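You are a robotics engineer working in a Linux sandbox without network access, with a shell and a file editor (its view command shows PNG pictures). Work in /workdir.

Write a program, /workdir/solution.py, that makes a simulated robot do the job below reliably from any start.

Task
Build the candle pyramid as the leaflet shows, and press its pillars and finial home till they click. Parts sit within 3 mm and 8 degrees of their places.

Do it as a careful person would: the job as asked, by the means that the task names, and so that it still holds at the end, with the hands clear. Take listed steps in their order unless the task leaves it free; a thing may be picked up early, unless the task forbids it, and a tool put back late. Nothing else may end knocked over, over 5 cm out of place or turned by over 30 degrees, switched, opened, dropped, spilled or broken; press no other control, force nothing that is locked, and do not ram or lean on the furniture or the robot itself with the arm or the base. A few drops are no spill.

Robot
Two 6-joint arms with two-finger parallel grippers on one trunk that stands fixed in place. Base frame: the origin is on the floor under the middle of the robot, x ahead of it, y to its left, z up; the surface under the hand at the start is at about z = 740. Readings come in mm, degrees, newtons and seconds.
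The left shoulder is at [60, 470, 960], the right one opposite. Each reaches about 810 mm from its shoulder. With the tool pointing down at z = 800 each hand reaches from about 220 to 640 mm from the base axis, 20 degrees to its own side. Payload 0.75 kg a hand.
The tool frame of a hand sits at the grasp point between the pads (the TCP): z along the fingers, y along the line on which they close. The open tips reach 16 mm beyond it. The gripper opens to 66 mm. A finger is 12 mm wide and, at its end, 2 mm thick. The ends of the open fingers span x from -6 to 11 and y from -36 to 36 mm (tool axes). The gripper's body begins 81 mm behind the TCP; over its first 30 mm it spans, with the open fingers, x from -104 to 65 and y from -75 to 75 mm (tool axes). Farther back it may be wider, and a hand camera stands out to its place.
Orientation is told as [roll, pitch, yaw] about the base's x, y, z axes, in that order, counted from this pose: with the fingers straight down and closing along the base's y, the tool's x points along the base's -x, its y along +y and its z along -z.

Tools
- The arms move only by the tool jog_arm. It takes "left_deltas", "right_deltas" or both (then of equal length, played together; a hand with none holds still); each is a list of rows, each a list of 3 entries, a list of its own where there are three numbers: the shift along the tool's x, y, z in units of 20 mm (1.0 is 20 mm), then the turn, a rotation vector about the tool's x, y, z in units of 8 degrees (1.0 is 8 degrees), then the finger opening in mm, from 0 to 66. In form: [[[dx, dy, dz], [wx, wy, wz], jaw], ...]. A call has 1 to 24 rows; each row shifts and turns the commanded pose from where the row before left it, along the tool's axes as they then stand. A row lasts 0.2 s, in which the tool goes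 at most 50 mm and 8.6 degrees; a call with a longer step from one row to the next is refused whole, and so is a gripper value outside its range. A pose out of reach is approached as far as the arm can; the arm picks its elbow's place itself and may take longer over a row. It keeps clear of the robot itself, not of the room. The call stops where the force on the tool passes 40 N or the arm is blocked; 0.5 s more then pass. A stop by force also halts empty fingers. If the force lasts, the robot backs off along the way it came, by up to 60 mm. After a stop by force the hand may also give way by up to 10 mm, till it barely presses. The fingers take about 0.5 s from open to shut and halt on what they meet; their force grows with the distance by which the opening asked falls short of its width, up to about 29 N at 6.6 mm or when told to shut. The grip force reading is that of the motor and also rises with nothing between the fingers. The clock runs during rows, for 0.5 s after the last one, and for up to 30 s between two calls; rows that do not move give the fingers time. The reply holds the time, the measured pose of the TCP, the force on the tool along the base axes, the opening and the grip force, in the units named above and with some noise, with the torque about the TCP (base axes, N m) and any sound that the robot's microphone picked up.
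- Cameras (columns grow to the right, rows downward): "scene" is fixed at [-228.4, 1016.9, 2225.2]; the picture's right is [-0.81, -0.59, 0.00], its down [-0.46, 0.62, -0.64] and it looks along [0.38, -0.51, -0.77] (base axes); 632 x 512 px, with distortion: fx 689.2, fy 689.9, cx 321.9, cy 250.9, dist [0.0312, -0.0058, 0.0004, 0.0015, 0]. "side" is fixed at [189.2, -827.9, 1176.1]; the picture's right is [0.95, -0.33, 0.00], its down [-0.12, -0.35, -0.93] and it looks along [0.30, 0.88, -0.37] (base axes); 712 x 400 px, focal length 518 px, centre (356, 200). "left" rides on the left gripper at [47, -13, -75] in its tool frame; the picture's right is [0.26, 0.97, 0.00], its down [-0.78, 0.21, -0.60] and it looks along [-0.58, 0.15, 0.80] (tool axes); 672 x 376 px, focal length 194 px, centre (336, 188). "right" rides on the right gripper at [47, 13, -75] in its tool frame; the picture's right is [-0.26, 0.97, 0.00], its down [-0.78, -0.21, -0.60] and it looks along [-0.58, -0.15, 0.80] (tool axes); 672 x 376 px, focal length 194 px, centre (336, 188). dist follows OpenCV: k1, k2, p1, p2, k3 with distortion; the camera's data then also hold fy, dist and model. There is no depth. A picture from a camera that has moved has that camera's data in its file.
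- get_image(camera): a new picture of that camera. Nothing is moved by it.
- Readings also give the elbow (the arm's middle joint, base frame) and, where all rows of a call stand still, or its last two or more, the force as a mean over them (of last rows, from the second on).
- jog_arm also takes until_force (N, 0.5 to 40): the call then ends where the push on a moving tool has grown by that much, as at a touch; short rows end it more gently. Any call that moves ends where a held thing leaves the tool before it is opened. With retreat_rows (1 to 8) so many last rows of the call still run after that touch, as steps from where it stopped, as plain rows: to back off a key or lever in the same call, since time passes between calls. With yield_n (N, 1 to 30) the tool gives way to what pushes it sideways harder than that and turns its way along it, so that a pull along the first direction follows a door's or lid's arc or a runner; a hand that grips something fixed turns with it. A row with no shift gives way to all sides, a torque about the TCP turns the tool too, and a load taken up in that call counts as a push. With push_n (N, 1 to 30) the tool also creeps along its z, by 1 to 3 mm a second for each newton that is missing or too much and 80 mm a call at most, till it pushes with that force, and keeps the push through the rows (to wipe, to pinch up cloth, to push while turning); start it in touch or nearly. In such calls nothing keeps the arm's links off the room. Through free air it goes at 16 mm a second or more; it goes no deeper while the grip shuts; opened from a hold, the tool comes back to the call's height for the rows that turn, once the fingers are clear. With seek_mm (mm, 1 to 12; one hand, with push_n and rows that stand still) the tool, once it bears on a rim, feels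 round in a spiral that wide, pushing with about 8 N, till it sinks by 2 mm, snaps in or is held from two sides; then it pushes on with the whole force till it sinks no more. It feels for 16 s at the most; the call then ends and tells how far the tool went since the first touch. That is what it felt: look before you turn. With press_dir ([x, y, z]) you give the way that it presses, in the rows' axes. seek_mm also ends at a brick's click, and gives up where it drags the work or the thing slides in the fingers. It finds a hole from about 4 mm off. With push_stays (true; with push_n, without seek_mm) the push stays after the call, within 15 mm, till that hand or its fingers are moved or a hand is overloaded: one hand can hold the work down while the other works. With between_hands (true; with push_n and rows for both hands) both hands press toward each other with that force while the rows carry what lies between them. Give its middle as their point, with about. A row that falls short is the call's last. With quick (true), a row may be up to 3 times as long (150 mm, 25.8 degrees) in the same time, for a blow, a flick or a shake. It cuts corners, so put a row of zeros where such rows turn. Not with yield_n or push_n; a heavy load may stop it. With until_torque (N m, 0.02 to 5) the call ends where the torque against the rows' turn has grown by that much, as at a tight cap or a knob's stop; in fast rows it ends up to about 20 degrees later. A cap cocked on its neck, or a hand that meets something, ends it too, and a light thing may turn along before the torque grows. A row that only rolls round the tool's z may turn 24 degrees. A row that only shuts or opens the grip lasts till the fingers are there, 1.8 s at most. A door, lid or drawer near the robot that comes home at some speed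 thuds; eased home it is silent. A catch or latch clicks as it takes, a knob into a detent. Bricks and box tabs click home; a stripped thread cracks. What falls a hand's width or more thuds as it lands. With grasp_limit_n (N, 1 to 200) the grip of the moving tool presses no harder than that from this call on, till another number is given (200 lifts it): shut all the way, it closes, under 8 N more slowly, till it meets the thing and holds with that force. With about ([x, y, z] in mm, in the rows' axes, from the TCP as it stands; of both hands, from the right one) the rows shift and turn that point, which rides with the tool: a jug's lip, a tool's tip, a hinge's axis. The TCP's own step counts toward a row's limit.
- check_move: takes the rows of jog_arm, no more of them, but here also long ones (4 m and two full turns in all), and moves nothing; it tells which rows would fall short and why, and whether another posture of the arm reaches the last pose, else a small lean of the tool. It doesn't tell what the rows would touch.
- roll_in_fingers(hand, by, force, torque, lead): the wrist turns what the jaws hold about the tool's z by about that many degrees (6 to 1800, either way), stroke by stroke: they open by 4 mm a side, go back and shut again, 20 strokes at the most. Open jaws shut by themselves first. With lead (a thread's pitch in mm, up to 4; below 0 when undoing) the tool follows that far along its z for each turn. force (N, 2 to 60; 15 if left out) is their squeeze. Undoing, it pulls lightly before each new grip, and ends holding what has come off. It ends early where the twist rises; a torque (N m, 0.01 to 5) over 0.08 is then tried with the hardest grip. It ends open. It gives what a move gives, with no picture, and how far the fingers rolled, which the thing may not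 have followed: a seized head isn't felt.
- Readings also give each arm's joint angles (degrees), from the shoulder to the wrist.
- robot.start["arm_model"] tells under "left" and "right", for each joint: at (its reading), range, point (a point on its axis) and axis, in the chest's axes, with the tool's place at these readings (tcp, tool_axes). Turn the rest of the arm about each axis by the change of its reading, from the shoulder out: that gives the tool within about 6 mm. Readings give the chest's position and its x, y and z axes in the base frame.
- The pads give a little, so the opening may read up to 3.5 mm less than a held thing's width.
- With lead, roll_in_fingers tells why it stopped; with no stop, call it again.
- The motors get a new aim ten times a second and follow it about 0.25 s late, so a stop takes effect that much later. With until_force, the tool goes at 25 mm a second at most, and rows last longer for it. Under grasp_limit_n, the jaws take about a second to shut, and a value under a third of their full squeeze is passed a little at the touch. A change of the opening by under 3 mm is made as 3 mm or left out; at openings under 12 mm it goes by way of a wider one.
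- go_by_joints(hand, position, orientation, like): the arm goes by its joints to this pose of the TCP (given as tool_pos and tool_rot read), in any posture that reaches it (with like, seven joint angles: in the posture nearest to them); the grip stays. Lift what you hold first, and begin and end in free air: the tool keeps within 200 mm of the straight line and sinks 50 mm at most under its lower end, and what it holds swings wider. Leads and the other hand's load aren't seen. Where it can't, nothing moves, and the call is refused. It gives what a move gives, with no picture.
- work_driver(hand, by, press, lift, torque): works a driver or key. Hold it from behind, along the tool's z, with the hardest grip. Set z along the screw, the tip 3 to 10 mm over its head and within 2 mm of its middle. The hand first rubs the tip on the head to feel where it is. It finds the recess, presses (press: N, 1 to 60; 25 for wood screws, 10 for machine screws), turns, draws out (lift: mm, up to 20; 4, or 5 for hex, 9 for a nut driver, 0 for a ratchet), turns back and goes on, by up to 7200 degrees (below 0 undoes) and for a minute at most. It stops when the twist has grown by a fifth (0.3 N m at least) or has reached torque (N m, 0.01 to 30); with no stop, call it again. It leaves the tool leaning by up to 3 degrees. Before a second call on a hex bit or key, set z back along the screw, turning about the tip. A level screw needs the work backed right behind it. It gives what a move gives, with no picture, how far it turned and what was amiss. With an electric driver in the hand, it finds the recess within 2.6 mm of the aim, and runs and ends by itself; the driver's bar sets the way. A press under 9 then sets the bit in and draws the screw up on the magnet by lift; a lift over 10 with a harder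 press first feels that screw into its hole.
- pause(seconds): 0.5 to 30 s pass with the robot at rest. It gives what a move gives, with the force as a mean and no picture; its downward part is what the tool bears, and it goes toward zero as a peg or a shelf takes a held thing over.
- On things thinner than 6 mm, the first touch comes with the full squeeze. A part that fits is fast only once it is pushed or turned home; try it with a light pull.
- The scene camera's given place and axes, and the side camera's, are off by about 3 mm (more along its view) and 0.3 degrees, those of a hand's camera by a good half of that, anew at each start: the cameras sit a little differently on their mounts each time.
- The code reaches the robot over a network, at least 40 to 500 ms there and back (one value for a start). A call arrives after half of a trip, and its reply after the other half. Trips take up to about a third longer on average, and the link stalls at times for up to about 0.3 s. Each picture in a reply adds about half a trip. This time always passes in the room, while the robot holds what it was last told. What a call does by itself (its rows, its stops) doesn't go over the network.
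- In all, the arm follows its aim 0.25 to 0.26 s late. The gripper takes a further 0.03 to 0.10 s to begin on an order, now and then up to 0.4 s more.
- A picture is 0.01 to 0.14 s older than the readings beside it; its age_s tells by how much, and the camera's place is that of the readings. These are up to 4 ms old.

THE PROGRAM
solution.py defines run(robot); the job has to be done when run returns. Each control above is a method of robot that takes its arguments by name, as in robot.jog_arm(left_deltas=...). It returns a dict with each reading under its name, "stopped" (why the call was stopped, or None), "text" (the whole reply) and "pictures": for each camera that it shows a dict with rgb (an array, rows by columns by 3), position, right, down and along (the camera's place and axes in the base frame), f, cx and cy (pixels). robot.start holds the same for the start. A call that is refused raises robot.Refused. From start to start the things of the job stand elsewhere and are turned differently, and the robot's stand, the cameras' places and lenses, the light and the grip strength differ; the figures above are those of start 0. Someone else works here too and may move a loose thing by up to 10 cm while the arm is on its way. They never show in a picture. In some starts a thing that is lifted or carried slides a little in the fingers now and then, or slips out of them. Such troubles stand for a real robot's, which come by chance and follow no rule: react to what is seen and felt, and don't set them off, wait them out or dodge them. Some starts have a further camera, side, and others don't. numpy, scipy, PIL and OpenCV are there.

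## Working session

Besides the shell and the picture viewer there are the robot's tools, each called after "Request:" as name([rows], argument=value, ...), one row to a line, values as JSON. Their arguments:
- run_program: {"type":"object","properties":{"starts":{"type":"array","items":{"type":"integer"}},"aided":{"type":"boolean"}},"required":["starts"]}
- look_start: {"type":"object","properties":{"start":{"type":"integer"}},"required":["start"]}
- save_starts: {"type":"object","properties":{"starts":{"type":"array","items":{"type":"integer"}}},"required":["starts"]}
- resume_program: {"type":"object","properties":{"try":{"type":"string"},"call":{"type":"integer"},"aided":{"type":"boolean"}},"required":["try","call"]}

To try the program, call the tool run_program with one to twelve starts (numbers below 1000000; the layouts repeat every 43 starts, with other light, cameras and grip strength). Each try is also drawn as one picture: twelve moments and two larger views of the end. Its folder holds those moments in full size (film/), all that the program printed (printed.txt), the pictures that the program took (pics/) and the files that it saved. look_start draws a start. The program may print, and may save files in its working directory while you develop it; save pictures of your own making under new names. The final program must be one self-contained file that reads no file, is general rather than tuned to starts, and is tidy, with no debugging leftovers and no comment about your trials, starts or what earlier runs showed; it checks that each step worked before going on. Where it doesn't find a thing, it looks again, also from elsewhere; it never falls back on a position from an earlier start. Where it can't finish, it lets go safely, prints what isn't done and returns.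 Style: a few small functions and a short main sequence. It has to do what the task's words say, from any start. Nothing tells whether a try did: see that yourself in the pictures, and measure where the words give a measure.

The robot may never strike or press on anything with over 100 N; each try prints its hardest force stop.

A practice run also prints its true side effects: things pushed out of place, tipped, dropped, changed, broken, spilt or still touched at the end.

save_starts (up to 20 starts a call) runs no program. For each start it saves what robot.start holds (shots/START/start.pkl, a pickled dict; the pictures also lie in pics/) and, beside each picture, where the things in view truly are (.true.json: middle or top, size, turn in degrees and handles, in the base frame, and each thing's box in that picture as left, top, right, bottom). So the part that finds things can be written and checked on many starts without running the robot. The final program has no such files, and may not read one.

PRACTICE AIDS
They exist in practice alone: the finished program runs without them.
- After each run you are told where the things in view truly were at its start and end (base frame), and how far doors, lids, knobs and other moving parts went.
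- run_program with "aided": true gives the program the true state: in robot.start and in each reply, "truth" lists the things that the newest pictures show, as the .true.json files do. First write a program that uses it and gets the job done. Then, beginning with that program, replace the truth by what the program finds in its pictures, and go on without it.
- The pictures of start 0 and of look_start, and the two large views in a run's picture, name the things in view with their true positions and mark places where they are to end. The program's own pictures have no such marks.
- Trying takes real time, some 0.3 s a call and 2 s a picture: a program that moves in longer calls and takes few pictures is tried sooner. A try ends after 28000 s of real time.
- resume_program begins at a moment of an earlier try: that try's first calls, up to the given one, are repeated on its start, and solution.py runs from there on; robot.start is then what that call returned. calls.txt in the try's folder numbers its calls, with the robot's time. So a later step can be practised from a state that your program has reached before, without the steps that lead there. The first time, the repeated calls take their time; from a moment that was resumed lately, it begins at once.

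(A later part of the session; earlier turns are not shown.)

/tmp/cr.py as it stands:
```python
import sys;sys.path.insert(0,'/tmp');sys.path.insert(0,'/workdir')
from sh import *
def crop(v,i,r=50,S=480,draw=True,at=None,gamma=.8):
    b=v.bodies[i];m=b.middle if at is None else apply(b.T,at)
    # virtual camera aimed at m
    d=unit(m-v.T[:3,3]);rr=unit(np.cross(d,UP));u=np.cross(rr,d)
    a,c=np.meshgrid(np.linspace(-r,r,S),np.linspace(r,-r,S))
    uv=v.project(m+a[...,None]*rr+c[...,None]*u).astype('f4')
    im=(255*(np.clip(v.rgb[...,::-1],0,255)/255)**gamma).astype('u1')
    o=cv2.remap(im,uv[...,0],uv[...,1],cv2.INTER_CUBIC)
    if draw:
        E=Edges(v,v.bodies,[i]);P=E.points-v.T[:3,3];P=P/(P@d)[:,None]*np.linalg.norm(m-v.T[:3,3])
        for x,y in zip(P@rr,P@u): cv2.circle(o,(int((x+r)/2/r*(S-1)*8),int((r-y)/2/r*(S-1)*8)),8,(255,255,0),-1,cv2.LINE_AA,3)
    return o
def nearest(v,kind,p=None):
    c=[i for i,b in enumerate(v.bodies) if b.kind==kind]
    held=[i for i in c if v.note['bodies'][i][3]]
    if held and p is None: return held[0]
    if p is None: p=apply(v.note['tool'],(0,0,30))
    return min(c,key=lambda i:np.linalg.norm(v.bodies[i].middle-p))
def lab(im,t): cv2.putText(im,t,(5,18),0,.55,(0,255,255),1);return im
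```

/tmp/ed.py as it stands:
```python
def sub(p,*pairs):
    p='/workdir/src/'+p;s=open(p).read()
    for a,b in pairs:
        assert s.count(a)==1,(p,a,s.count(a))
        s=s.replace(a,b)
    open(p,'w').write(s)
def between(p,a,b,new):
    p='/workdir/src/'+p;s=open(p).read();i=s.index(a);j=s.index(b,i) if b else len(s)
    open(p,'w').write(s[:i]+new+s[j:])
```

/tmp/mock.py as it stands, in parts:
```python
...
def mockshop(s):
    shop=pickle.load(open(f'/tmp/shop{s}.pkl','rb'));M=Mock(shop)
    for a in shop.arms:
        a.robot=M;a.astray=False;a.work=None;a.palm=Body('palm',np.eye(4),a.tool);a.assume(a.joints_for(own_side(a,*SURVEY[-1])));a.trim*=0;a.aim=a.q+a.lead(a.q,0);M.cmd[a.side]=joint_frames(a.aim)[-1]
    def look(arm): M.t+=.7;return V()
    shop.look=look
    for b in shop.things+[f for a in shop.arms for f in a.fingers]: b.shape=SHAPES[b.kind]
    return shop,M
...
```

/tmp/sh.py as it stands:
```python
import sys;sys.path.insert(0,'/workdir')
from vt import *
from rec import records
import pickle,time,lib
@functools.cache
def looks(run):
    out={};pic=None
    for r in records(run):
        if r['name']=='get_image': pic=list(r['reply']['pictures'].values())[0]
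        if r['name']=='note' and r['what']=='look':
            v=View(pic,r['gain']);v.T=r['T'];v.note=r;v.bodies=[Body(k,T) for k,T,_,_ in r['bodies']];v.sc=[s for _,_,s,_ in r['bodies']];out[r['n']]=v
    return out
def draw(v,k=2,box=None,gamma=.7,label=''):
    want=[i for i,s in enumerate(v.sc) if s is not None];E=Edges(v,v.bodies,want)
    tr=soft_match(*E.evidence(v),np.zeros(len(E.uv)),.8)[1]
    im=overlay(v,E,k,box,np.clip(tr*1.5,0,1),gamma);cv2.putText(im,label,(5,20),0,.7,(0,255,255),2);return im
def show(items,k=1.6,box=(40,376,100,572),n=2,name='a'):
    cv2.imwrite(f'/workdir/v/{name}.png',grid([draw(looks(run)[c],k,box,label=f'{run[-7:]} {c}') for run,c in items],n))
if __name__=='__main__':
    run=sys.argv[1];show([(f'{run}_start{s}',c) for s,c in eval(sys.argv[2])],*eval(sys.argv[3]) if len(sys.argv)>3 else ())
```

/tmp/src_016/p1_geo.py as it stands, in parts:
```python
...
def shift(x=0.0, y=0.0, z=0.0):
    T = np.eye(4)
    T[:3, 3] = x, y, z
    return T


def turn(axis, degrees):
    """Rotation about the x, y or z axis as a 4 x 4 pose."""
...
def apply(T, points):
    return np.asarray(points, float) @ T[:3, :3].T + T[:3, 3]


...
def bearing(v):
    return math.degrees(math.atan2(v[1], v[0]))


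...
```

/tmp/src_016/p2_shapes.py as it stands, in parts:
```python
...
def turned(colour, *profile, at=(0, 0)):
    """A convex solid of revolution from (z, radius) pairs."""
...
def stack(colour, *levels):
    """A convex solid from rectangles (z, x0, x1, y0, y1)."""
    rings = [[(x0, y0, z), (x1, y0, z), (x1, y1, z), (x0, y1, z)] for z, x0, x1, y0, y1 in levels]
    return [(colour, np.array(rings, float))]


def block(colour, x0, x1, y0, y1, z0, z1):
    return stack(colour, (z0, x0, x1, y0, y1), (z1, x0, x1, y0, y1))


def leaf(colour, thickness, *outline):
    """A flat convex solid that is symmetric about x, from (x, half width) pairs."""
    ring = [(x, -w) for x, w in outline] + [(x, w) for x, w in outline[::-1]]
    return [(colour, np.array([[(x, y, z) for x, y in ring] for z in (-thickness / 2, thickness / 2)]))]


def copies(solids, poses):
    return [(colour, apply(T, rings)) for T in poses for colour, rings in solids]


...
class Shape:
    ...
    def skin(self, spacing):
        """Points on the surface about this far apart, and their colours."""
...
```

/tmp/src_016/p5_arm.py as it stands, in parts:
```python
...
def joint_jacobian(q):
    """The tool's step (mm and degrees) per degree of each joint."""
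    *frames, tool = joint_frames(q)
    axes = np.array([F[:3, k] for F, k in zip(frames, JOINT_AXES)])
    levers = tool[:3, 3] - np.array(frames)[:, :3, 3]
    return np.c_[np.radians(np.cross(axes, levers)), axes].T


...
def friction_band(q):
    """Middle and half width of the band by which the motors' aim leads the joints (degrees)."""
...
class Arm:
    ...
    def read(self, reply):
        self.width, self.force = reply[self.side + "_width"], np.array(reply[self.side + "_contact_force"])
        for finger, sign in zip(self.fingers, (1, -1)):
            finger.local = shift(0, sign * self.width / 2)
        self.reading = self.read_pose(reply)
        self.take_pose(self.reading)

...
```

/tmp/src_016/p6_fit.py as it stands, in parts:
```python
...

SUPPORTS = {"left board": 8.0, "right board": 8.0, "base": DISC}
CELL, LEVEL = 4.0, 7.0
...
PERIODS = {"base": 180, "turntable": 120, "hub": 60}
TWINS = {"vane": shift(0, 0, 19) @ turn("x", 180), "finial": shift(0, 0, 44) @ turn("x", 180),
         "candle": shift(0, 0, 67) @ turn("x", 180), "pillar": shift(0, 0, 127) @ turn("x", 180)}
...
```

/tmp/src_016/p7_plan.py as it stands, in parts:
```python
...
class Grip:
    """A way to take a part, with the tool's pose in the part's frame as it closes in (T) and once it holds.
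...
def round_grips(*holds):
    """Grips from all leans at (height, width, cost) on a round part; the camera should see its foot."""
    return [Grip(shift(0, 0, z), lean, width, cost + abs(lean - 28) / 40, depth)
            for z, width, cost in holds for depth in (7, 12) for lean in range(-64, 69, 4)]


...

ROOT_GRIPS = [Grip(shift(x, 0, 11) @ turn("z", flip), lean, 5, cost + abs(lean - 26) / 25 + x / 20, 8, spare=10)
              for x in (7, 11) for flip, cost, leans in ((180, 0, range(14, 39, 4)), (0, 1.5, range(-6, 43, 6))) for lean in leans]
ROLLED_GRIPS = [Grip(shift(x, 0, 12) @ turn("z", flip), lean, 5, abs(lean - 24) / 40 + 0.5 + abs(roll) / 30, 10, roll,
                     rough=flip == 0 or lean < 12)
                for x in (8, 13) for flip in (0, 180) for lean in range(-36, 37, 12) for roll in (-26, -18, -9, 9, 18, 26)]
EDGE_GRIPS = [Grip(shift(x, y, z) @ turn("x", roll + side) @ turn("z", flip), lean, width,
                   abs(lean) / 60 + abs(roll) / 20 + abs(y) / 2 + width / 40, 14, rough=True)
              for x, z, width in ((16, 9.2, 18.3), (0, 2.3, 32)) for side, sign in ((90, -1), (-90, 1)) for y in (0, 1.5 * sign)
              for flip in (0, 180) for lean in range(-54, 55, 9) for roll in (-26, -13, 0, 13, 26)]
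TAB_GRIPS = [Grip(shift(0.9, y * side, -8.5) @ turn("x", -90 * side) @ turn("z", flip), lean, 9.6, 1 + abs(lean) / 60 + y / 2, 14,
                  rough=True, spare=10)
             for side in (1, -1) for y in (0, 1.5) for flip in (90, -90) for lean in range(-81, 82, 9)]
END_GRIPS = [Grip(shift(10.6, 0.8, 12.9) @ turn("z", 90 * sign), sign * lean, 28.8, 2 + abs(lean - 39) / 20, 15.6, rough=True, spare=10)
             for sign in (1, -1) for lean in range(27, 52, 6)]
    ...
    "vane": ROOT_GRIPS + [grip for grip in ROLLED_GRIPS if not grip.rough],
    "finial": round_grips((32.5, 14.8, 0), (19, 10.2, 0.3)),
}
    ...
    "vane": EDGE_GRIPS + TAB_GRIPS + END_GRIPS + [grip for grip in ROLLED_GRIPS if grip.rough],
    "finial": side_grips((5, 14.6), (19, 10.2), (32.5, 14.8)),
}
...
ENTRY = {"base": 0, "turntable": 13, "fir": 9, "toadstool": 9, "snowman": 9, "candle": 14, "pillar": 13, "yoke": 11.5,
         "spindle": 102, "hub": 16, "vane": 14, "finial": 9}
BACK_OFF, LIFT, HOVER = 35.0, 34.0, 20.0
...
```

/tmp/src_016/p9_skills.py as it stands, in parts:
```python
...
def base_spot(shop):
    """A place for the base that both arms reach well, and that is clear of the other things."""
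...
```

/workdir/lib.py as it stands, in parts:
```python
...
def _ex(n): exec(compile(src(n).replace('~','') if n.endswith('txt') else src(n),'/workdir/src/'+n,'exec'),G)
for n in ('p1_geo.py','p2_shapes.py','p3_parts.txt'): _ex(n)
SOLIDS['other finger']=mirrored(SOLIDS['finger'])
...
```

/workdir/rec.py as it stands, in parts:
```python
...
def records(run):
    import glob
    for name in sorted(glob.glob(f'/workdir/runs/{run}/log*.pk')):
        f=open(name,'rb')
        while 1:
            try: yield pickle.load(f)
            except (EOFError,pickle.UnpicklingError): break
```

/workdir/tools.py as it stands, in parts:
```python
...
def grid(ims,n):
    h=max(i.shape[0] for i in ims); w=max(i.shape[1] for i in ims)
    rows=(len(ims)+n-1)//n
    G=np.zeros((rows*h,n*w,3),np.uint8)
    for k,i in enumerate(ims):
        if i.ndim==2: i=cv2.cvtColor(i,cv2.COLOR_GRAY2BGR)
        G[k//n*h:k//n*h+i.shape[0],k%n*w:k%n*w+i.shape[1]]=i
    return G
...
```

```bash
cd /tmp; python3 - <<'E'
from cr import *
for run in ('016_start295','016_start259','016_start271','016_start272'):
   last=None;k=0
   for r in records(run):
    if r['name']=='jog_arm' and 'reply' in r: last=r
    if r['name']=='note' and r['what']=='go' and 28<r['n']<50 and (r['held']=='base' or k<1):
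        q=r['q'];lev=np.degrees(joint_jacobian(q))[2]/1000;R=last['reply'];sd=r['side']
        print(run[-3:],r['n'],r['held'],'q',q.round(),'aim-q',(r['aim']-q),'band',*[x[1:3] for x in friction_band(q)],'lev',lev[1:5],'F',np.array(R[sd+'_contact_force']),R[sd+'_tool_pos'][2])
    if r.get('n',0)>44:break
E
```

```text
295 30 None q [-40.  62.  52. -12.  29.  17.] aim-q [-0.18 -0.77 -0.42  0.19 -0.45 -0.48] band [-1.42 -0.35] [1.   0.41] lev [-0.69 -0.39 -0.02 -0.12] F [-7.4  5.7  3.9] 770.4
295 32 base q [-40.  61.  52. -11.  32.  16.] aim-q [ 0.03 -5.58  0.3   0.14 -0.11 -0.57] band [-1.42 -0.35] [1.   0.41] lev [-0.68 -0.39 -0.02 -0.11] F [ 15.  -12.8  -9.9] 770.5
295 42 base q [-59.  45.  78.  36.  47. -73.] aim-q [-0.26 -2.95 -0.07  0.14  0.12 -0.09] band [-1.25 -0.31] [0.88 0.41] lev [-0.56 -0.3   0.07 -0.01] F [-0.1  0.  -7.7] 795.5
295 43 base q [-62.  44.  80.  44.  43. -83.] aim-q [-0.43 -2.69  0.49  0.73  0.29 -0.48] band [-1.24 -0.31] [0.87 0.41] lev [-0.56 -0.31  0.08 -0.01] F [ 4.4 -6.6 -7.1] 803.6
259 30 None q [40. 61. 49.  4. 41. -7.] aim-q [ 0.21 -0.38 -1.23 -0.25  0.08  0.54] band [-1.43 -0.36] [1.   0.41] lev [-0.67 -0.38  0.01 -0.1 ] F [-6.8 -5.6  2.1] 774.1
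259 31 None q [40. 61. 48.  3. 40. -6.] aim-q [ 0.1  -0.83 -0.7   0.26 -0.04 -0.35] band [-1.43 -0.36] [1.01 0.41] lev [-0.67 -0.38  0.01 -0.1 ] F [-1.8 -1.9  0.7] 776.5
259 32 None q [40. 61. 48.  3. 41. -6.] aim-q [-0.08 -2.6   0.31  0.54 -0.3  -0.63] band [-1.43 -0.36] [1.01 0.41] lev [-0.67 -0.38  0.01 -0.1 ] F [ 6.6  5.6 -2.8] 774.6
259 34 base q [40. 61. 48.  3. 45. -6.] aim-q [-0.05 -5.44 -0.6  -0.1  -0.43  0.24] band [-1.43 -0.36] [1.01 0.41] lev [-0.66 -0.37  0.01 -0.09] F [ 7.8  6.2 -6.2] 775.3
259 43 base q [ 58.  42.  83. -29.  41.  63.] aim-q [-0.28 -2.4  -0.67 -0.33 -0.16 -0.31] band [-1.21 -0.3 ] [0.85 0.41] lev [-0.55 -0.3  -0.05 -0.03] F [ 3.   6.  -5.5] 786.2
271 30 None q [-37.  59.  52.  -3.  44.  11.] aim-q [ 0.05 -0.89 -0.27 -0.39 -0.33  0.19] band [-1.41 -0.35] [0.99 0.41] lev [-0.65 -0.36 -0.01 -0.08] F [-6.2  4.5  0.4] 774.2
271 32 base q [-37.  59.  52.  -3.  48.  11.] aim-q [ 0.03 -5.54 -0.63  0.25  0.29 -0.94] band [-1.41 -0.35] [0.99 0.41] lev [-0.64 -0.36 -0.01 -0.07] F [11.5 -9.8 -8.9] 774.2
271 34 base q [-58.  43.  78.  24.  47. -63.] aim-q [-0.11 -0.88 -0.41  0.41 -0.25 -0.13] band [-1.24 -0.32] [0.87 0.41] lev [-0.55 -0.31  0.05 -0.03] F [ 0.9 -0.8 -1.8] 802.9
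271 36 base q [-58.  47.  75.  21.  48. -62.] aim-q [ 0.06 -0.72 -1.53 -0.05  0.43 -0.13] band [-1.27 -0.31] [0.89 0.41] lev [-0.56 -0.3   0.05 -0.03] F [-3.5  5.3 -2.9] 775.8
271 37 base q [-58.  48.  74.  22.  48. -63.] aim-q [-0.16 -0.49 -0.49  0.34 -0.87 -0.05] band [-1.27 -0.31] [0.9  0.41] lev [-0.56 -0.3   0.05 -0.03] F [-6.  8. 11.] 774.5
271 39 None q [-59.  43.  76.  21.  49. -63.] aim-q [-0.27 -2.48  0.05 -0.05  0.61  0.16] band [-1.25 -0.32] [0.88 0.41] lev [-0.55 -0.31  0.05 -0.03] F [ 3.5 -5.4 -2.6] 805.8
271 41 None q [ 12. -27. 131.  -5.  67.  35.] aim-q [ 0.09 -0.61 -0.4  -0.22  0.49  0.28] band [-0.41 -0.35] [0.29 0.41] lev [-0.24 -0.32 -0.01 -0.03] F [2.2 0.3 0.3] 985.4
271 42 None q [ 26.  20. 115.  34.  42. -93.] aim-q [-0.26 -0.57 -0.13  0.22 -0.28 -0.56] band [-0.89 -0.26] [0.63 0.41] lev [-0.39 -0.23  0.05  0.01] F [-2.6 -2.4  0.7] 824.3
271 44 None q [ 26.  23. 115.  36.  41. -95.] aim-q [-0.1  -0.56 -0.16  0.88 -0.18 -0.98] band [-0.91 -0.25] [0.64 0.41] lev [-0.4  -0.22  0.05  0.01] F [-3.3 -1.7  1.3] 806.1
272 30 None q [-43.  56.  58.   4.  42.  -5.] aim-q [ 0.13 -0.71 -0.49 -0.09 -0.13 -0.04] band [-1.38 -0.34] [0.97 0.41] lev [-0.64 -0.36  0.01 -0.08] F [-5.   4.8  3.3] 772.4
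272 32 base q [-43.  56.  57.   4.  46.  -4.] aim-q [ 0.02 -5.52 -0.56  0.14 -0.25 -0.15] band [-1.38 -0.34] [0.97 0.41] lev [-0.63 -0.35  0.01 -0.07] F [  7.8  -7.4 -10.6] 773.8
272 34 base q [-56.  38.  88.  27.  42. -63.] aim-q [-0.08 -3.    0.07  0.71 -0.26 -0.7 ] band [-1.17 -0.3 ] [0.82 0.41] lev [-0.52 -0.29  0.05 -0.03] F [ 3.2 -5.6 -7.8] 799.1
272 36 base q [-55.  41.  86.  24.  42. -61.] aim-q [ 0.09 -0.61 -1.54 -0.24  0.44  0.32] band [-1.19 -0.29] [0.83 0.41] lev [-0.52 -0.28  0.04 -0.02] F [-1.7  3.5 -2.8] 775.0
272 37 base q [-55.  42.  85.  24.  42. -61.] aim-q [-0.26 -0.27 -0.62  0.63 -0.53 -0.65] band [-1.19 -0.29] [0.84 0.41] lev [-0.53 -0.28  0.04 -0.03] F [-5.3  8.2  8.3] 773.6
272 39 None q [-56.  37.  88.  23.  44. -61.] aim-q [-0.2  -2.33 -0.03 -0.09  0.41  0.04] band [-1.17 -0.3 ] [0.82 0.41] lev [-0.52 -0.29  0.04 -0.03] F [ 3.5 -4.1 -2.4] 805.7
272 41 None q [ 10. -26. 130.  -3.  68.  33.] aim-q [ 1.29 -1.14  0.22 -0.79  0.19  1.33] band [-0.42 -0.35] [0.3  0.41] lev [-0.24 -0.32 -0.01 -0.03] F [2.7 0.9 0.6] 986.1
272 42 None q [ 34.  27. 104.  37.  44. -93.] aim-q [-0.03 -0.69 -0.38  0.31 -0.48 -0.18] band [-1.02 -0.28] [0.72 0.41] lev [-0.45 -0.26  0.06  0.01] F [-2.4 -2.2  1.7] 822.7
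272 44 None q [ 35.  30. 103.  39.  42. -96.] aim-q [ 0.19 -0.54 -0.54  0.44 -0.59 -0.1 ] band [-1.03 -0.27] [0.73 0.41] lev [-0.46 -0.26  0.06  0.01] F [-2.2 -1.   1.3] 806.7
```

```bash
cd /tmp; cat t19.py mock.py t28.py t53.py t41.py u2.py; ls /workdir/runs/012_start10 /workdir/runs/015_start259; ls /tmp/*.pk* | head -60
```

```text
from mock import *
keep=sys.argv[2].split(',')
def lg(*a):
    if a[0].strip() in keep: print('%.1f'%(time.time()-t0),*a)
lib.G["log"]=lg;lib.G["TRIES"]=4
for s in eval(sys.argv[1]):
    shop,M=mockshop(s%100)
    if s>=100: scatter(shop,s,s//100%5)
    t0=time.time();r=build(shop);print('==',s,r,'cpu %.0f sim %.0f calls %d'%(time.time()-t0,M.t,M.calls),shop.one('base').T[:2,3],flush=True)
from t14 import *
class Mock:
    """kinematic robot: follows its command exactly"""
    def __init__(s,shop):
        s.shop=shop;s.cmd={a.side:joint_frames(a.aim)[-1] for a in shop.arms};s.t=0;s.calls=0;s.pushing=False;s.head=0
    def jog_arm(s,**k):
        a=[a for a in s.shop.arms if a.side+'_deltas' in k][0];h=a.side
        q=a.q
        for d,w,o in k[h+'_deltas']:
            assert np.linalg.norm(d)<=2.5 and np.linalg.norm(w)*8<=8.6,(d,w)
            s.cmd[h]=s.cmd[h]@nudged(np.eye(4),np.r_[np.array(d)*20,np.array(w)*8]);s.t+=.2
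            u=joint_solution(s.cmd[h]);mid,half=friction_band(u-friction_band(u)[0]);q=np.clip(q,u-mid-half,u-mid+half)
        s.t+=.8;s.calls+=1
        if s.pushing: q=a.q
        T=shift(*SHOULDERS[h])@joint_frames(q)[-1]
        return {h+'_tool_pos':T[:3,3],h+'_tool_rot':Rotation.from_matrix(T[:3,:3]*[-1,1,-1]).as_euler('xyz',degrees=True),h+'_width':o if o else a.grip.width-1,h+'_contact_force':[0,0,0],'stopped':None,'text':'heard: snap' if s.pushing else ''}
    Refused=KeyboardInterrupt
class SC(dict):
    def get(s,k,d=None): return (100,.6)
class V: scores=SC()
def mockshop(s):
    shop=pickle.load(open(f'/tmp/shop{s}.pkl','rb'));M=Mock(shop)
    for a in shop.arms:
        a.robot=M;a.astray=False;a.work=None;a.palm=Body('palm',np.eye(4),a.tool);a.assume(a.joints_for(own_side(a,*SURVEY[-1])));a.trim*=0;a.aim=a.q+a.lead(a.q,0);M.cmd[a.side]=joint_frames(a.aim)[-1]
    def look(arm): M.t+=.7;return V()
    shop.look=look
    for b in shop.things+[f for a in shop.arms for f in a.fingers]: b.shape=SHAPES[b.kind]
    return shop,M
_push=Arm.push_down
def pd(a,*x): a.robot.pushing=True;_push(a,*x);a.robot.pushing=False
Arm.push_down=pd
_lg=lib.let_go
def lg2(shop,arm):
    part=arm.held;r=_lg(shop,arm)
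    if part.parent is None and part.kind!='base': part.local=shift(0,0,3)@part.local
    return r
lib.G['let_go']=lg2
Workshop.turn_round=lambda *a:False
Workshop.follow_spin=lambda *a:None
Workshop.look_again=lambda *a:None
def scatter(shop,seed,n):
    """new random poses for the finial, hub and n loose vanes"""
    rng=np.random.default_rng(seed);board=shop.one('left board');V_=shop.all('vane')
    for v,st in zip(V_,VANE_STANDS): shop.settle(v,board,board.T@st,(1,.5,.3,2,2,2))
    loose=[V_[i] for i in rng.choice(6,n,replace=False)]+[shop.one('finial')]
    for b in loose: shop.lose(b)
    for b in loose:
        ob=Obstacles([x for x in shop.bodies if x.kind!='left board'])
        while 1:
            P=[T for T in resting_poses(b.kind) if T[2,2]<.9];xy=apply(board.T,[rng.uniform(-215,90),rng.uniform(-130,150),0])[:2]
            T=shift(*xy,floor_heights(shop.bodies,xy[None])[0])@P[rng.integers(len(P))]
            if ob.distance(b.shape,T)>3 and shop.on_table(xy[None],25)[0] and Obstacles([board]).distance(b.shape,shift(0,0,1)@T)>0: break
        shop.settle(b,None,T,(1,1,1,2,2,2))
if __name__=='__main__':
    keep=sys.argv[2].split(',')
    def lg(*a):
        if a[0].strip() in keep: print('%.1f'%(time.time()-t0),*a)
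    lib.G['log']=lg
    for s in eval(sys.argv[1]):
        shop,M=mockshop(s%100)
        if s>=100: scatter(shop,s,s//100%5)
        t0=time.time();r=build(shop);print('==',s,r,'cpu %.0f sim %.0f calls %d'%(time.time()-t0,M.t,M.calls),shop.one('base').T[:2,3],flush=True)
from t14 import *
import glob
RUNS={int(p.split('start')[1]):p.split('/')[-1] for r in ('009','012','013','014') for p in glob.glob(f'/workdir/runs/{r}_start*') if p.split('/')[-1] not in('009_start0','009_start2')}
if __name__=='__main__':
  DEV['quiet']=True
  for s in eval(sys.argv[1]):
    if s not in RUNS: continue
    t0=time.time()
    try: shop=shop_of(s,RUNS[s])
    except Trouble as e: print(s,e);continue
    o=[]
    for b in shop.bodies:
        if b.parent is None and b.kind in LOOSE_KINDS:
            tr=[x for x in truth(s) if x['name'].endswith(b.kind)];e=min([np.linalg.norm(x['centre'][:2]-b.middle[:2]) for x in tr]+[99]);t=angle_between(b.T[:3,2],UP)
            if b.kind=='vane': o.append('V(%d,%d h%d %s)'%(*b.middle[:2],bearing(b.T[:3,0]),b.T[2,:3].round(1)))
            elif b.kind=='finial': o.append('F(%d,%d h%d t%d)'%(*b.middle[:2],bearing(b.T[:3,2]),t))
            elif e>4 or t>4: o.append('%s e%.0f t%.0f'%(b.kind[:4],e,t))
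    print(s,'%.0fs'%(time.time()-t0),[b.kind for b in shop.missing] or '',*o,flush=True)
    for a in shop.arms:a.robot=None
    pickle.dump(shop,open(f'/tmp/shop{s}.pkl','wb'))
from mock import *
for s in (259,260,266,269,271,272,276,278,285,289,293,295):
    shop=pickle.load(open(f'/workdir/runs/015_start{s}/ck25.pkl','rb'));b=shop.one('base');t=[x for x in truth(s) if x['name']=='pyramid base'][0]
    print(s,b.T[:2,3],'yaw %.0f'%bearing(b.T[:3,0]),'true',t['centre'][:2],t['yaw'],'spot',base_spot(shop))
def ckshop(run,s,n):
    shop=pickle.load(open(f'/workdir/runs/{run}_start{s}/ck{n}.pkl','rb'));M=Mock(shop)
    for a in shop.arms:a.robot=M
    def look(arm): M.t+=.7;return V()
    shop.look=look
    return shop,M
_j=Arm.jog
for s in (259,295):
    shop,M=ckshop('015',s,25)
    def jog(a,aims):
        if a.held and len(aims)>4:
            ob=shop.obstacles(a.held)
            for k,q in enumerate(aims):
                T=a.pose_at(q-friction_band(q)[0]);B=T@a.held.local
                near=min((x for x in shop.bodies if x is not a.held),key=lambda x:Obstacles([x]).distance(a.held.shape,B))
                print('  row',k+1,q.round(),B[:3,3].round(),'tilt %.0f yaw %.0f'%(angle_between(B[:3,2],UP),bearing(B[:3,0])),'gap %.0f'%hand_clearance(a,T,ob),near.kind)
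        _j(a,aims)
    Arm.jog=jog;DEV['quiet']=True
    print(s,[(a.side,a.tool.T[:3,3].round()) for a in shop.arms]);place_base(shop,shop.one('base'))
from mock import *
lib.G["log"]=lambda *a:None
def top(shop,name,k=1.1,marks=()):
    im=np.full((int(620*k),int(1300*k),3),200,np.uint8)
    def px(p): return np.c_[(650-p[:,1])*k,(800-p[:,0])*k]
    cv2.polylines(im,[px(shop.outline).astype(np.int32)],True,(0,0,0))
    S=[(c,apply(b.T,r.reshape(-1,3))) for b in shop.bodies for c,r in b.shape.solids if b.kind!='leaflet']
    for c,p in sorted(S,key=lambda s:s[1][:,2].max()):
        h=cv2.convexHull(px(p).astype(np.int32));cv2.fillConvexPoly(im,h,tuple(lib.RGB[c][::-1]));cv2.polylines(im,[h],True,(0,0,0))
    cv2.putText(im,name,(10,30),0,1,(0,0,255),2);return im
if __name__=='__main__':
  ims=[]
  for s in eval(sys.argv[1]):
    shop=pickle.load(open(f'/tmp/stuck{s}.pkl','rb'));ims.append(top(shop,str(s),.62))
    name,act,parts=next_step(shop);p=parts[0];print(s,name,p.parent and p.parent.kind,p.middle.round(),p.T[2,:3].round(2),bearing(p.T[:3,0]))
    if p.kind=='vane':
        hub=shop.one('hub');o=[]
        for ang in range(-180,180,30):
            with turned_by(hub,ang):
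                seats=[seat_pose(shop,'vane',k) for k in free_seats(shop,'vane')];ob=shop.obstacles(p)
                c=min(g.cost+Visits(a,g.but(T=g.held),p,equal_poses(p,seats),34).best(ob)[0] for a in shop.arms for g in ROOT_GRIPS)
                o.append('%d:%.1f/%.1f'%(bearing(seats[0][:3,0]),c,best_plan(shop,parts)[1].cost))
        print('  ',*o)
  cv2.imwrite('/workdir/v/a.png',grid(ims,2))
from mock import *
DEV['across']=(0,)
exec(open('/tmp/t19.py').read().split('\n',1)[1])
/workdir/runs/012_start10:
calls.txt
film.png
out.txt
printed.txt
solution.py

/workdir/runs/015_start259:
calls.txt
ck113.pkl
ck134.pkl
ck165.pkl
ck236.pkl
ck237.pkl
ck238.pkl
ck239.pkl
ck240.pkl
ck241.pkl
ck242.pkl
ck243.pkl
ck247.pkl
ck25.pkl
ck273.pkl
ck286.pkl
ck310.pkl
ck323.pkl
ck35.pkl
ck390.pkl
ck391.pkl
ck392.pkl
ck393.pkl
ck394.pkl
ck395.pkl
ck42.pkl
ck64.pkl
ck89.pkl
film.png
out.txt
printed.txt
solution.py
/tmp/A.pkl
/tmp/a3.pk
/tmp/ba0.pkl
/tmp/col_a.pkl
/tmp/col_b.pkl
/tmp/col_c.pkl
/tmp/fr.pkl
/tmp/fr2.pkl
/tmp/moves.pkl
/tmp/path21.pkl
/tmp/path22.pkl
/tmp/path35.pkl
/tmp/path37.pkl
/tmp/path5.pkl
/tmp/shop1.pkl
/tmp/shop10.pkl
/tmp/shop11.pkl
/tmp/shop12.pkl
/tmp/shop13.pkl
/tmp/shop14.pkl
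/tmp/shop15.pkl
/tmp/shop16.pkl
/tmp/shop17.pkl
/tmp/shop18.pkl
/tmp/shop19.pkl
/tmp/shop2.pkl
/tmp/shop20.pkl
/tmp/shop21.pkl
/tmp/shop22.pkl
/tmp/shop23.pkl
/tmp/shop24.pkl
/tmp/shop25.pkl
/tmp/shop26.pkl
/tmp/shop27.pkl
/tmp/shop28.pkl
/tmp/shop29.pkl
/tmp/shop3.pkl
/tmp/shop30.pkl
/tmp/shop31.pkl
/tmp/shop32.pkl
/tmp/shop33.pkl
/tmp/shop34.pkl
/tmp/shop35.pkl
/tmp/shop36.pkl
/tmp/shop37.pkl
/tmp/shop38.pkl
/tmp/shop39.pkl
/tmp/shop4.pkl
/tmp/shop40.pkl
/tmp/shop41.pkl
/tmp/shop42.pkl
/tmp/shop5.pkl
/tmp/shop6.pkl
/tmp/shop7.pkl
/tmp/shop8.pkl
/tmp/shop9.pkl
/tmp/stuck1.pkl
/tmp/stuck14.pkl
/tmp/stuck15.pkl
/tmp/stuck19.pkl
```

```bash
cd /tmp; cat > e7.py <<'E'
from ed import *
between('p3_parts.txt','    "hub"','    "right board"','''    "hub": rod(WOOD, 0, 18.1, 27.1) + rod(WOOD, 18, 28.1, 2.9) + copies(block(HOLE, -5, 5, -2.5, 2.5, 18.9, 19), SLOTS),
    "vane": stack(WOOD, (-15.1, -3.8, 3.8, -1.3, 1.3), (-13, -5, 5, -2.5, 2.5), (0, -5, 5, -2.5, 2.5))
    + block(WOOD, -5, 24, -2.55, 2.55, 0, 18.8)
    + copies(leaf(BLADE, 1.6, (20.9, 6.3), (78.9, 20.5), (83.3, 18.5), (88.3, 8.5), (90, 3)), [BLADE_PITCH]),
    "finial": rod(HOLE, -0.05, 0, 3.1) + rod(RED, 0, 7.9, 7.3) + rod(RED, 7, 28, 5.35)
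    + turned(RED, (23.7, 5.1), (26.7, 7.8), (35.1, 7.8), (45.5, 0.7)),
''')
sub('p3_parts.txt',('shift(17.6~) for k in range(6)]','shift(17.35) for k in range(6)]\nBLADE_PITCH = shift(0, 0, 11) @ turn("x", 39.2)'),
('147.8~, 17.2~)','147.1~, 15.5~)'),('block(BOARD, -8.4~, 9.6~, -6.9~, 6.6~, -16.5, -2.1~)','block(BOARD, -9~, 9~, -6.8~, 6.8~, -15.5, -0.4~)'))
sub('p6_fit.py',('"vane": shift(0, 0, 19) @ turn','"vane": shift(0, 0, 21) @ turn'))
sub('p7_plan.py',('Grip(shift(x, 0, 11) @ turn("z", flip), lean, 5, cost','Grip(shift(x, 0, 12) @ turn("z", flip), lean, 5, cost'),
('for x in (7, 11) for flip','for x in (6, 10) for flip'),('Grip(shift(x, 0, 12) @ turn("z", flip), lean, 5, abs','Grip(shift(x, 0, 13) @ turn("z", flip), lean, 5, abs'),
('for x in (8, 13) for flip','for x in (7, 12) for flip'),('((16, 9.2, 18.3), (0, 2.3, 32))','((15, 9.4, 19), (0, 1.9, 34))'),
('shift(0.9, y * side, -8.5)','shift(0, y * side, -9)'),('lean, 9.6, 1 + abs','lean, 10, 1 + abs'),('shift(10.6, 0.8, 12.9)','shift(9.5, 0.8, 13.8)'),('sign * lean, 28.8,','sign * lean, 29,'),
('round_grips((32.5, 14.8, 0), (19, 10.2, 0.3))','round_grips((31, 15.6, 0), (17, 10.6, 0.3))'),('(5, 14.6), (19, 10.2), (32.5, 14.8)','(4, 14.6), (17, 10.6), (31, 15.6)'),('"vane": 14, "finial": 9','"vane": 15, "finial": 9'))
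E
python3 e7.py; python3 - <<'E'
import re
p='/tmp/mock.py';s=open(p).read()
s=s.replace("b.shape=SHAPES[b.kind]\n    return","b.shape=SHAPES[b.kind]\n    for b in shop.all('vane'): b.local=b.local@shift(1,0,-.9)\n    return")
open(p,'w').write(s)
E
cat > a4.py <<'E'
from mock import *
for s in range(1,43):
    shop,M=mockshop(s);b=shop.one('base');sp=base_spot(shop);line=np.linspace(b.T[:2,3],sp,20)
    g=min((cKDTree(apply(x.T,x.shape.skin(4)[0])[:,:2]).query(line)[0].min()-98,x.kind) for x in shop.bodies if x is not b)
    r=[np.linalg.norm(p-np.array(SHOULDERS[k][:2])) for p in (b.T[:2,3],sp) for k in ('left','right')]
    print(s,b.T[:2,3].round(),'yaw %.0f'%(bearing(b.T[:3,0])%180),sp,'gap %.0f'%g[0],g[1],np.round(r))
E
python3 a4.py
```

```text
1 [597. -18.] yaw 178 [414 -24] gap 31 leaflet [726. 702. 608. 569.]
2 [540.  75.] yaw 157 [402  54] gap 56 turntable [621. 726. 539. 626.]
3 [496.  34.] yaw 85 [360  30] gap 28 right board [617. 667. 533. 583.]
4 [487. 125.] yaw 76 [360  84] gap 38 right board [549. 732. 489. 630.]
5 [554.  44.] yaw 93 [408  24] gap 41 finial [652. 713. 566. 604.]
6 [558. -54.] yaw 89 [414 -18] gap 34 left board [723. 649. 603. 574.]
7 [482. 101.] yaw 28 [360  60] gap 13 right board [561. 710. 508. 609.]
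8 [487. -29.] yaw 14 [348 -18] gap 34 left board [657. 615. 567. 536.]
9 [553.  48.] yaw 51 [408  24] gap 34 right board [649. 715. 566. 604.]
10 [560.  63.] yaw 16 [414  72] gap 29 leaflet [645. 731. 533. 647.]
11 [535.  48.] yaw 77 [408  48] gap 53 right board [636. 703. 547. 624.]
12 [493.  42.] yaw 85 [354  30] gap 53 leaflet [610. 670. 529. 580.]
13 [578.  70.] yaw 88 [408  24] gap 27 right board [654. 748. 566. 604.]
14 [538.  41.] yaw 93 [408  66] gap 45 finial [643. 700. 533. 639.]
15 [569.  20.] yaw 3 [408  24] gap 27 left board [680. 706. 566. 604.]
16 [547.  49.] yaw 179 [414  42] gap 21 finial [644. 712. 555. 622.]
17 [566. -28.] yaw 176 [408 -24] gap 30 hub [710. 671. 604. 566.]
18 [552. -47.] yaw 19 [408 -12] gap 29 left board [714. 649. 594. 575.]
19 [575. -81.] yaw 178 [408 -42] gap 20 left board [754. 645. 619. 552.]
20 [537.  37.] yaw 88 [408  24] gap 28 right board [644. 696. 566. 604.]
21 [459.  51.] yaw 7 [378  30] gap 26 turntable [578. 656. 543. 593.]
22 [602. -14.] yaw 6 [468  24] gap 45 leaflet [727. 709. 604. 641.]
23 [524. 122.] yaw 100 [360  54] gap 12 right board [579. 752. 513. 604.]
24 [523.  23.] yaw 85 [354  24] gap 29 leaflet [644. 676. 534. 575.]
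25 [560.  44.] yaw 100 [408  42] gap 46 leaflet [657. 717. 552. 619.]
26 [515.  13.] yaw 87 [360  42] gap 20 left board [645. 664. 523. 593.]
27 [543. -32.] yaw 178 [414   0] gap 35 finial [697. 652. 588. 588.]
28 [551.  50.] yaw 74 [396  30] gap 39 finial [646. 715. 554. 602.]
29 [557. 121.] yaw 93 [414  48] gap 9 right board [607. 772. 551. 627.]
30 [577.  59.] yaw 7 [414  72] gap 36 leaflet [661. 739. 533. 647.]
31 [534.  80.] yaw 177 [408  72] gap 41 left board [614. 726. 529. 644.]
32 [565. -27.] yaw 84 [402 -24] gap 33 hub [708. 672. 601. 562.]
33 [576.  17.] yaw 7 [408  24] gap 28 leaflet [687. 709. 566. 604.]
34 [559. -49.] yaw 13 [408 -12] gap 30 finial [720. 653. 594. 575.]
35 [502.  99.] yaw 8 [354  78] gap 50 right board [577. 721. 490. 622.]
36 [528.  32.] yaw 85 [360  24] gap 37 turntable [641. 686. 538. 578.]
37 [582.   4.] yaw 84 [414   6] gap 35 finial [699. 705. 584. 593.]
38 [557. -49.] yaw 70 [408 -24] gap 46 hub [719. 651. 604. 566.]
39 [515.  -0.] yaw 177 [360   6] gap 39 leaflet [654. 654. 553. 563.]
40 [517. -13.] yaw 83 [360  30] gap 4 finial [665. 646. 533. 583.]
41 [511. -51.] yaw 80 [360   6] gap 11 left board [689. 616. 553. 563.]
42 [508.   8.] yaw 88 [360  12] gap 50 leaflet [644. 655. 548. 568.]
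```

```bash
cd /tmp; W=200 ./lg 016 35 120 134; W=140 ./lg 016 9 52 80;  SRC=/tmp/src_016 python3 - <<'E'
from cr import *
ims=[]
for s,cs in ((35,(123,125,128,132)),(9,(54,56,60,64))):
  L=looks(f'016_start{s}')
  for c in cs:
    c=min(L,key=lambda k:abs(k-c));v=L[c];i=nearest(v,'vane');ims+=[lab(crop(v,i,70,400,True),f'{s} {c}')]
cv2.imwrite('/workdir/v/a.png',grid(ims,4))
E
```

```text
120 left (186, 0.53) True
120 SITS vane [-0.21 0.02 0.11 1.34]
120 STEP vane 3
120 PLAN vane None inf
120 handier 9 of 48 2.3 8.2 9.6
123 near vane (232, 0.55) [-9.58 0.08 -33.17 0.01 0.08 -0.17]
123 twin vane 0.72 0.58 -1.6
125 near vane (206, 0.50) [-3.51 0.02 -14.91 -0.05 -0.19 -0.03]
126 >> stopped in row 2 (left hand): the force on the tool passed its limit at 45 N (the readings are from after the stop); the commanded pose is now the measured one stopped in row 2 (left hand): the
126 TROUBLE vane 3 stopped in row 2 (left hand): the force on the tool passed its limit at 45 N (the readings are from after the stop); the commanded pose is now the measured one
128 astray [-0.03 1.04 0.24 0.01 -0.58 0.28]
128 STEP vane 3
128 PLAN vane None inf
128 handier 9 of 48 2.3 8.2 9.6
130 near vane (224, 0.52) [-9.1 1.03 -35.66 0.28 0.19 0.11]
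130 twin vane 0.7 0.57 -1.56
132 near vane (204, 0.51) [-4.01 0.38 -17.39 0.22 0.16 -0.06]
133 >> stopped in row 2 (left hand): the force on the tool passed its limit at 48 N (the readings are from after the stop); the commanded pose is now the measured one stopped in row 2 (left hand): the
133 TROUBLE vane 3 stopped in row 2 (left hand): the force on the tool passed its limit at 48 N (the readings are from after the stop); the commanded pose is now the measured one
52 left (341, 0.72) True
52 STEP vane 1
52 PLAN vane left 3.22 [8. -0. 12.] [-0.21 0.43 -0.88] [-18. 52. 69. 32. 44. -24.]
54 near vane (218, 0.71) [14.83 6.96 -30.33 -0.06 -0.09 -0.1]
54 twin vane 0.79 0.72 -1.1
56 near vane (243, 0.63) [6.96 2.97 -14.32 -0.3 0.01 0.35]
57 close [0.97 0.13 0.63 0.15 0.35 -0.29]
58 width 4.0 5
60 moved? vane 210.0 0.37 -> 0.38 [-1.78 0.22 0.47 -0.34 -1.9 0.23]
60 held (214, 0.37) [-4.9 1.6 3.21 -0.42 -3.26 1.88] 4.0 None
60 carry 5 [-52. 29. 108. 16. 38. -66.]
62 moved? vane 213.0 0.35 -> 0.48 YES [2.19 -0.05 -1.8 1.68 5.28 -2.07]
62 held (213, 0.47) [0.93 -1.21 -5.72 1.27 5.36 -2.21] 4.0 (134, 0.69)
63 at [0. 0. 7.] [-0.18 0.01 -0.91 -0.09 0.12 0.21] [0.4 0.1 1.3]
64 held (218, 0.54) [-0.21 -0.21 -0.9 1.11 1.06 -0.43] 4.0 (126, 0.68)
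64 across 4.5 (92, array([409., 3., 839.]))
66 doubted ('vane', 97, 0.18)
66 moved? vane 97.0 0.18 -> 0.24 [0.74 0.01 -0.8 0.02 -3.3 -0.23]
66 ACROSS vane (97, 0.18) [0.03 0.12 0.05] [-0. 0.01 -0.02]
67 at [0. 0. 3.5] [-0.03 -1.48 0.77 -0.2 0.12 0.25] [-1.5 2.2 1.5]
68 held (218, 0.53) [-0.53 -0.19 -0.74 1.03 1.11 -0.57] 4.0 (117, 0.66)
69 at [0. 0. 3.] [-0.13 0.3 -0.62 0.1 -0.06 0.21] [1.4 -1. 0.9]
70 at [0. 0. -4.] [0.33 -0.24 6. -0. -0.28 -0.21] [-4.3 2.7 19.1]
70 BLOCKED vane (0, 0) 2.0
71 at [0. 0. 8.69] [0.22 0.12 0.82 0.06 -0.14 -0.04] [-1.2 0.8 -2.8]
72 held (217, 0.45) [-0.45 0.08 0.54 0.04 0.05 0.03] 4.0 (128, 0.70)
72 across 4.5 (91, array([410., 3., 842.]))
73 doubted ('vane', 98, 0.16)
73 moved? vane 94.0 0.16 -> 0.2 [1.61 0.88 0.46 -2.43 -8.63 -2.4]
73 ACROSS vane (98, 0.16) [-0.23 -0.06 0.02] [-0. 0. 0.04]
74 at [0. 0. 5.19] [1.09 0.35 0.99 -0.05 -0.3 0.02] [-0.1 -0.4 1.]
75 held (218, 0.46) [-0.4 0.09 0.54 0.15 -0.18 0.02] 4.0 (129, 0.70)
76 at [0. 0. 4.69] [0.12 0.25 0.05 -0.2 0.07 0.08] [-1.7 3.2 0.7]
77 at [0. 0. -2.31] [1.06 -0.61 4.27 0. -0.15 -0.14] [-4.8 5.1 12.8]
77 BLOCKED vane (0, 0) 2.0
78 at [0.97 0.24 8.66] [0.78 -1.42 -0.18 0.16 0. 0.06] [-0.6 0.8 -2.9]
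79 doubted ('hub', 130, 0.23)
79 held (217, 0.45) [-0.11 0.02 0.12 0.02 0.07 0.] 4.0 (130, 0.22)
79 moved? hub 131.0 0.23 -> 0.58 YES [0.4 -0.81 0.11 0.79 0.59 2.68]
80 at [0.97 0.24 5.16] [0.84 -0.67 -0.4 -0.13 0.17 -0.12] [-2.4 2.6 0.3]
```

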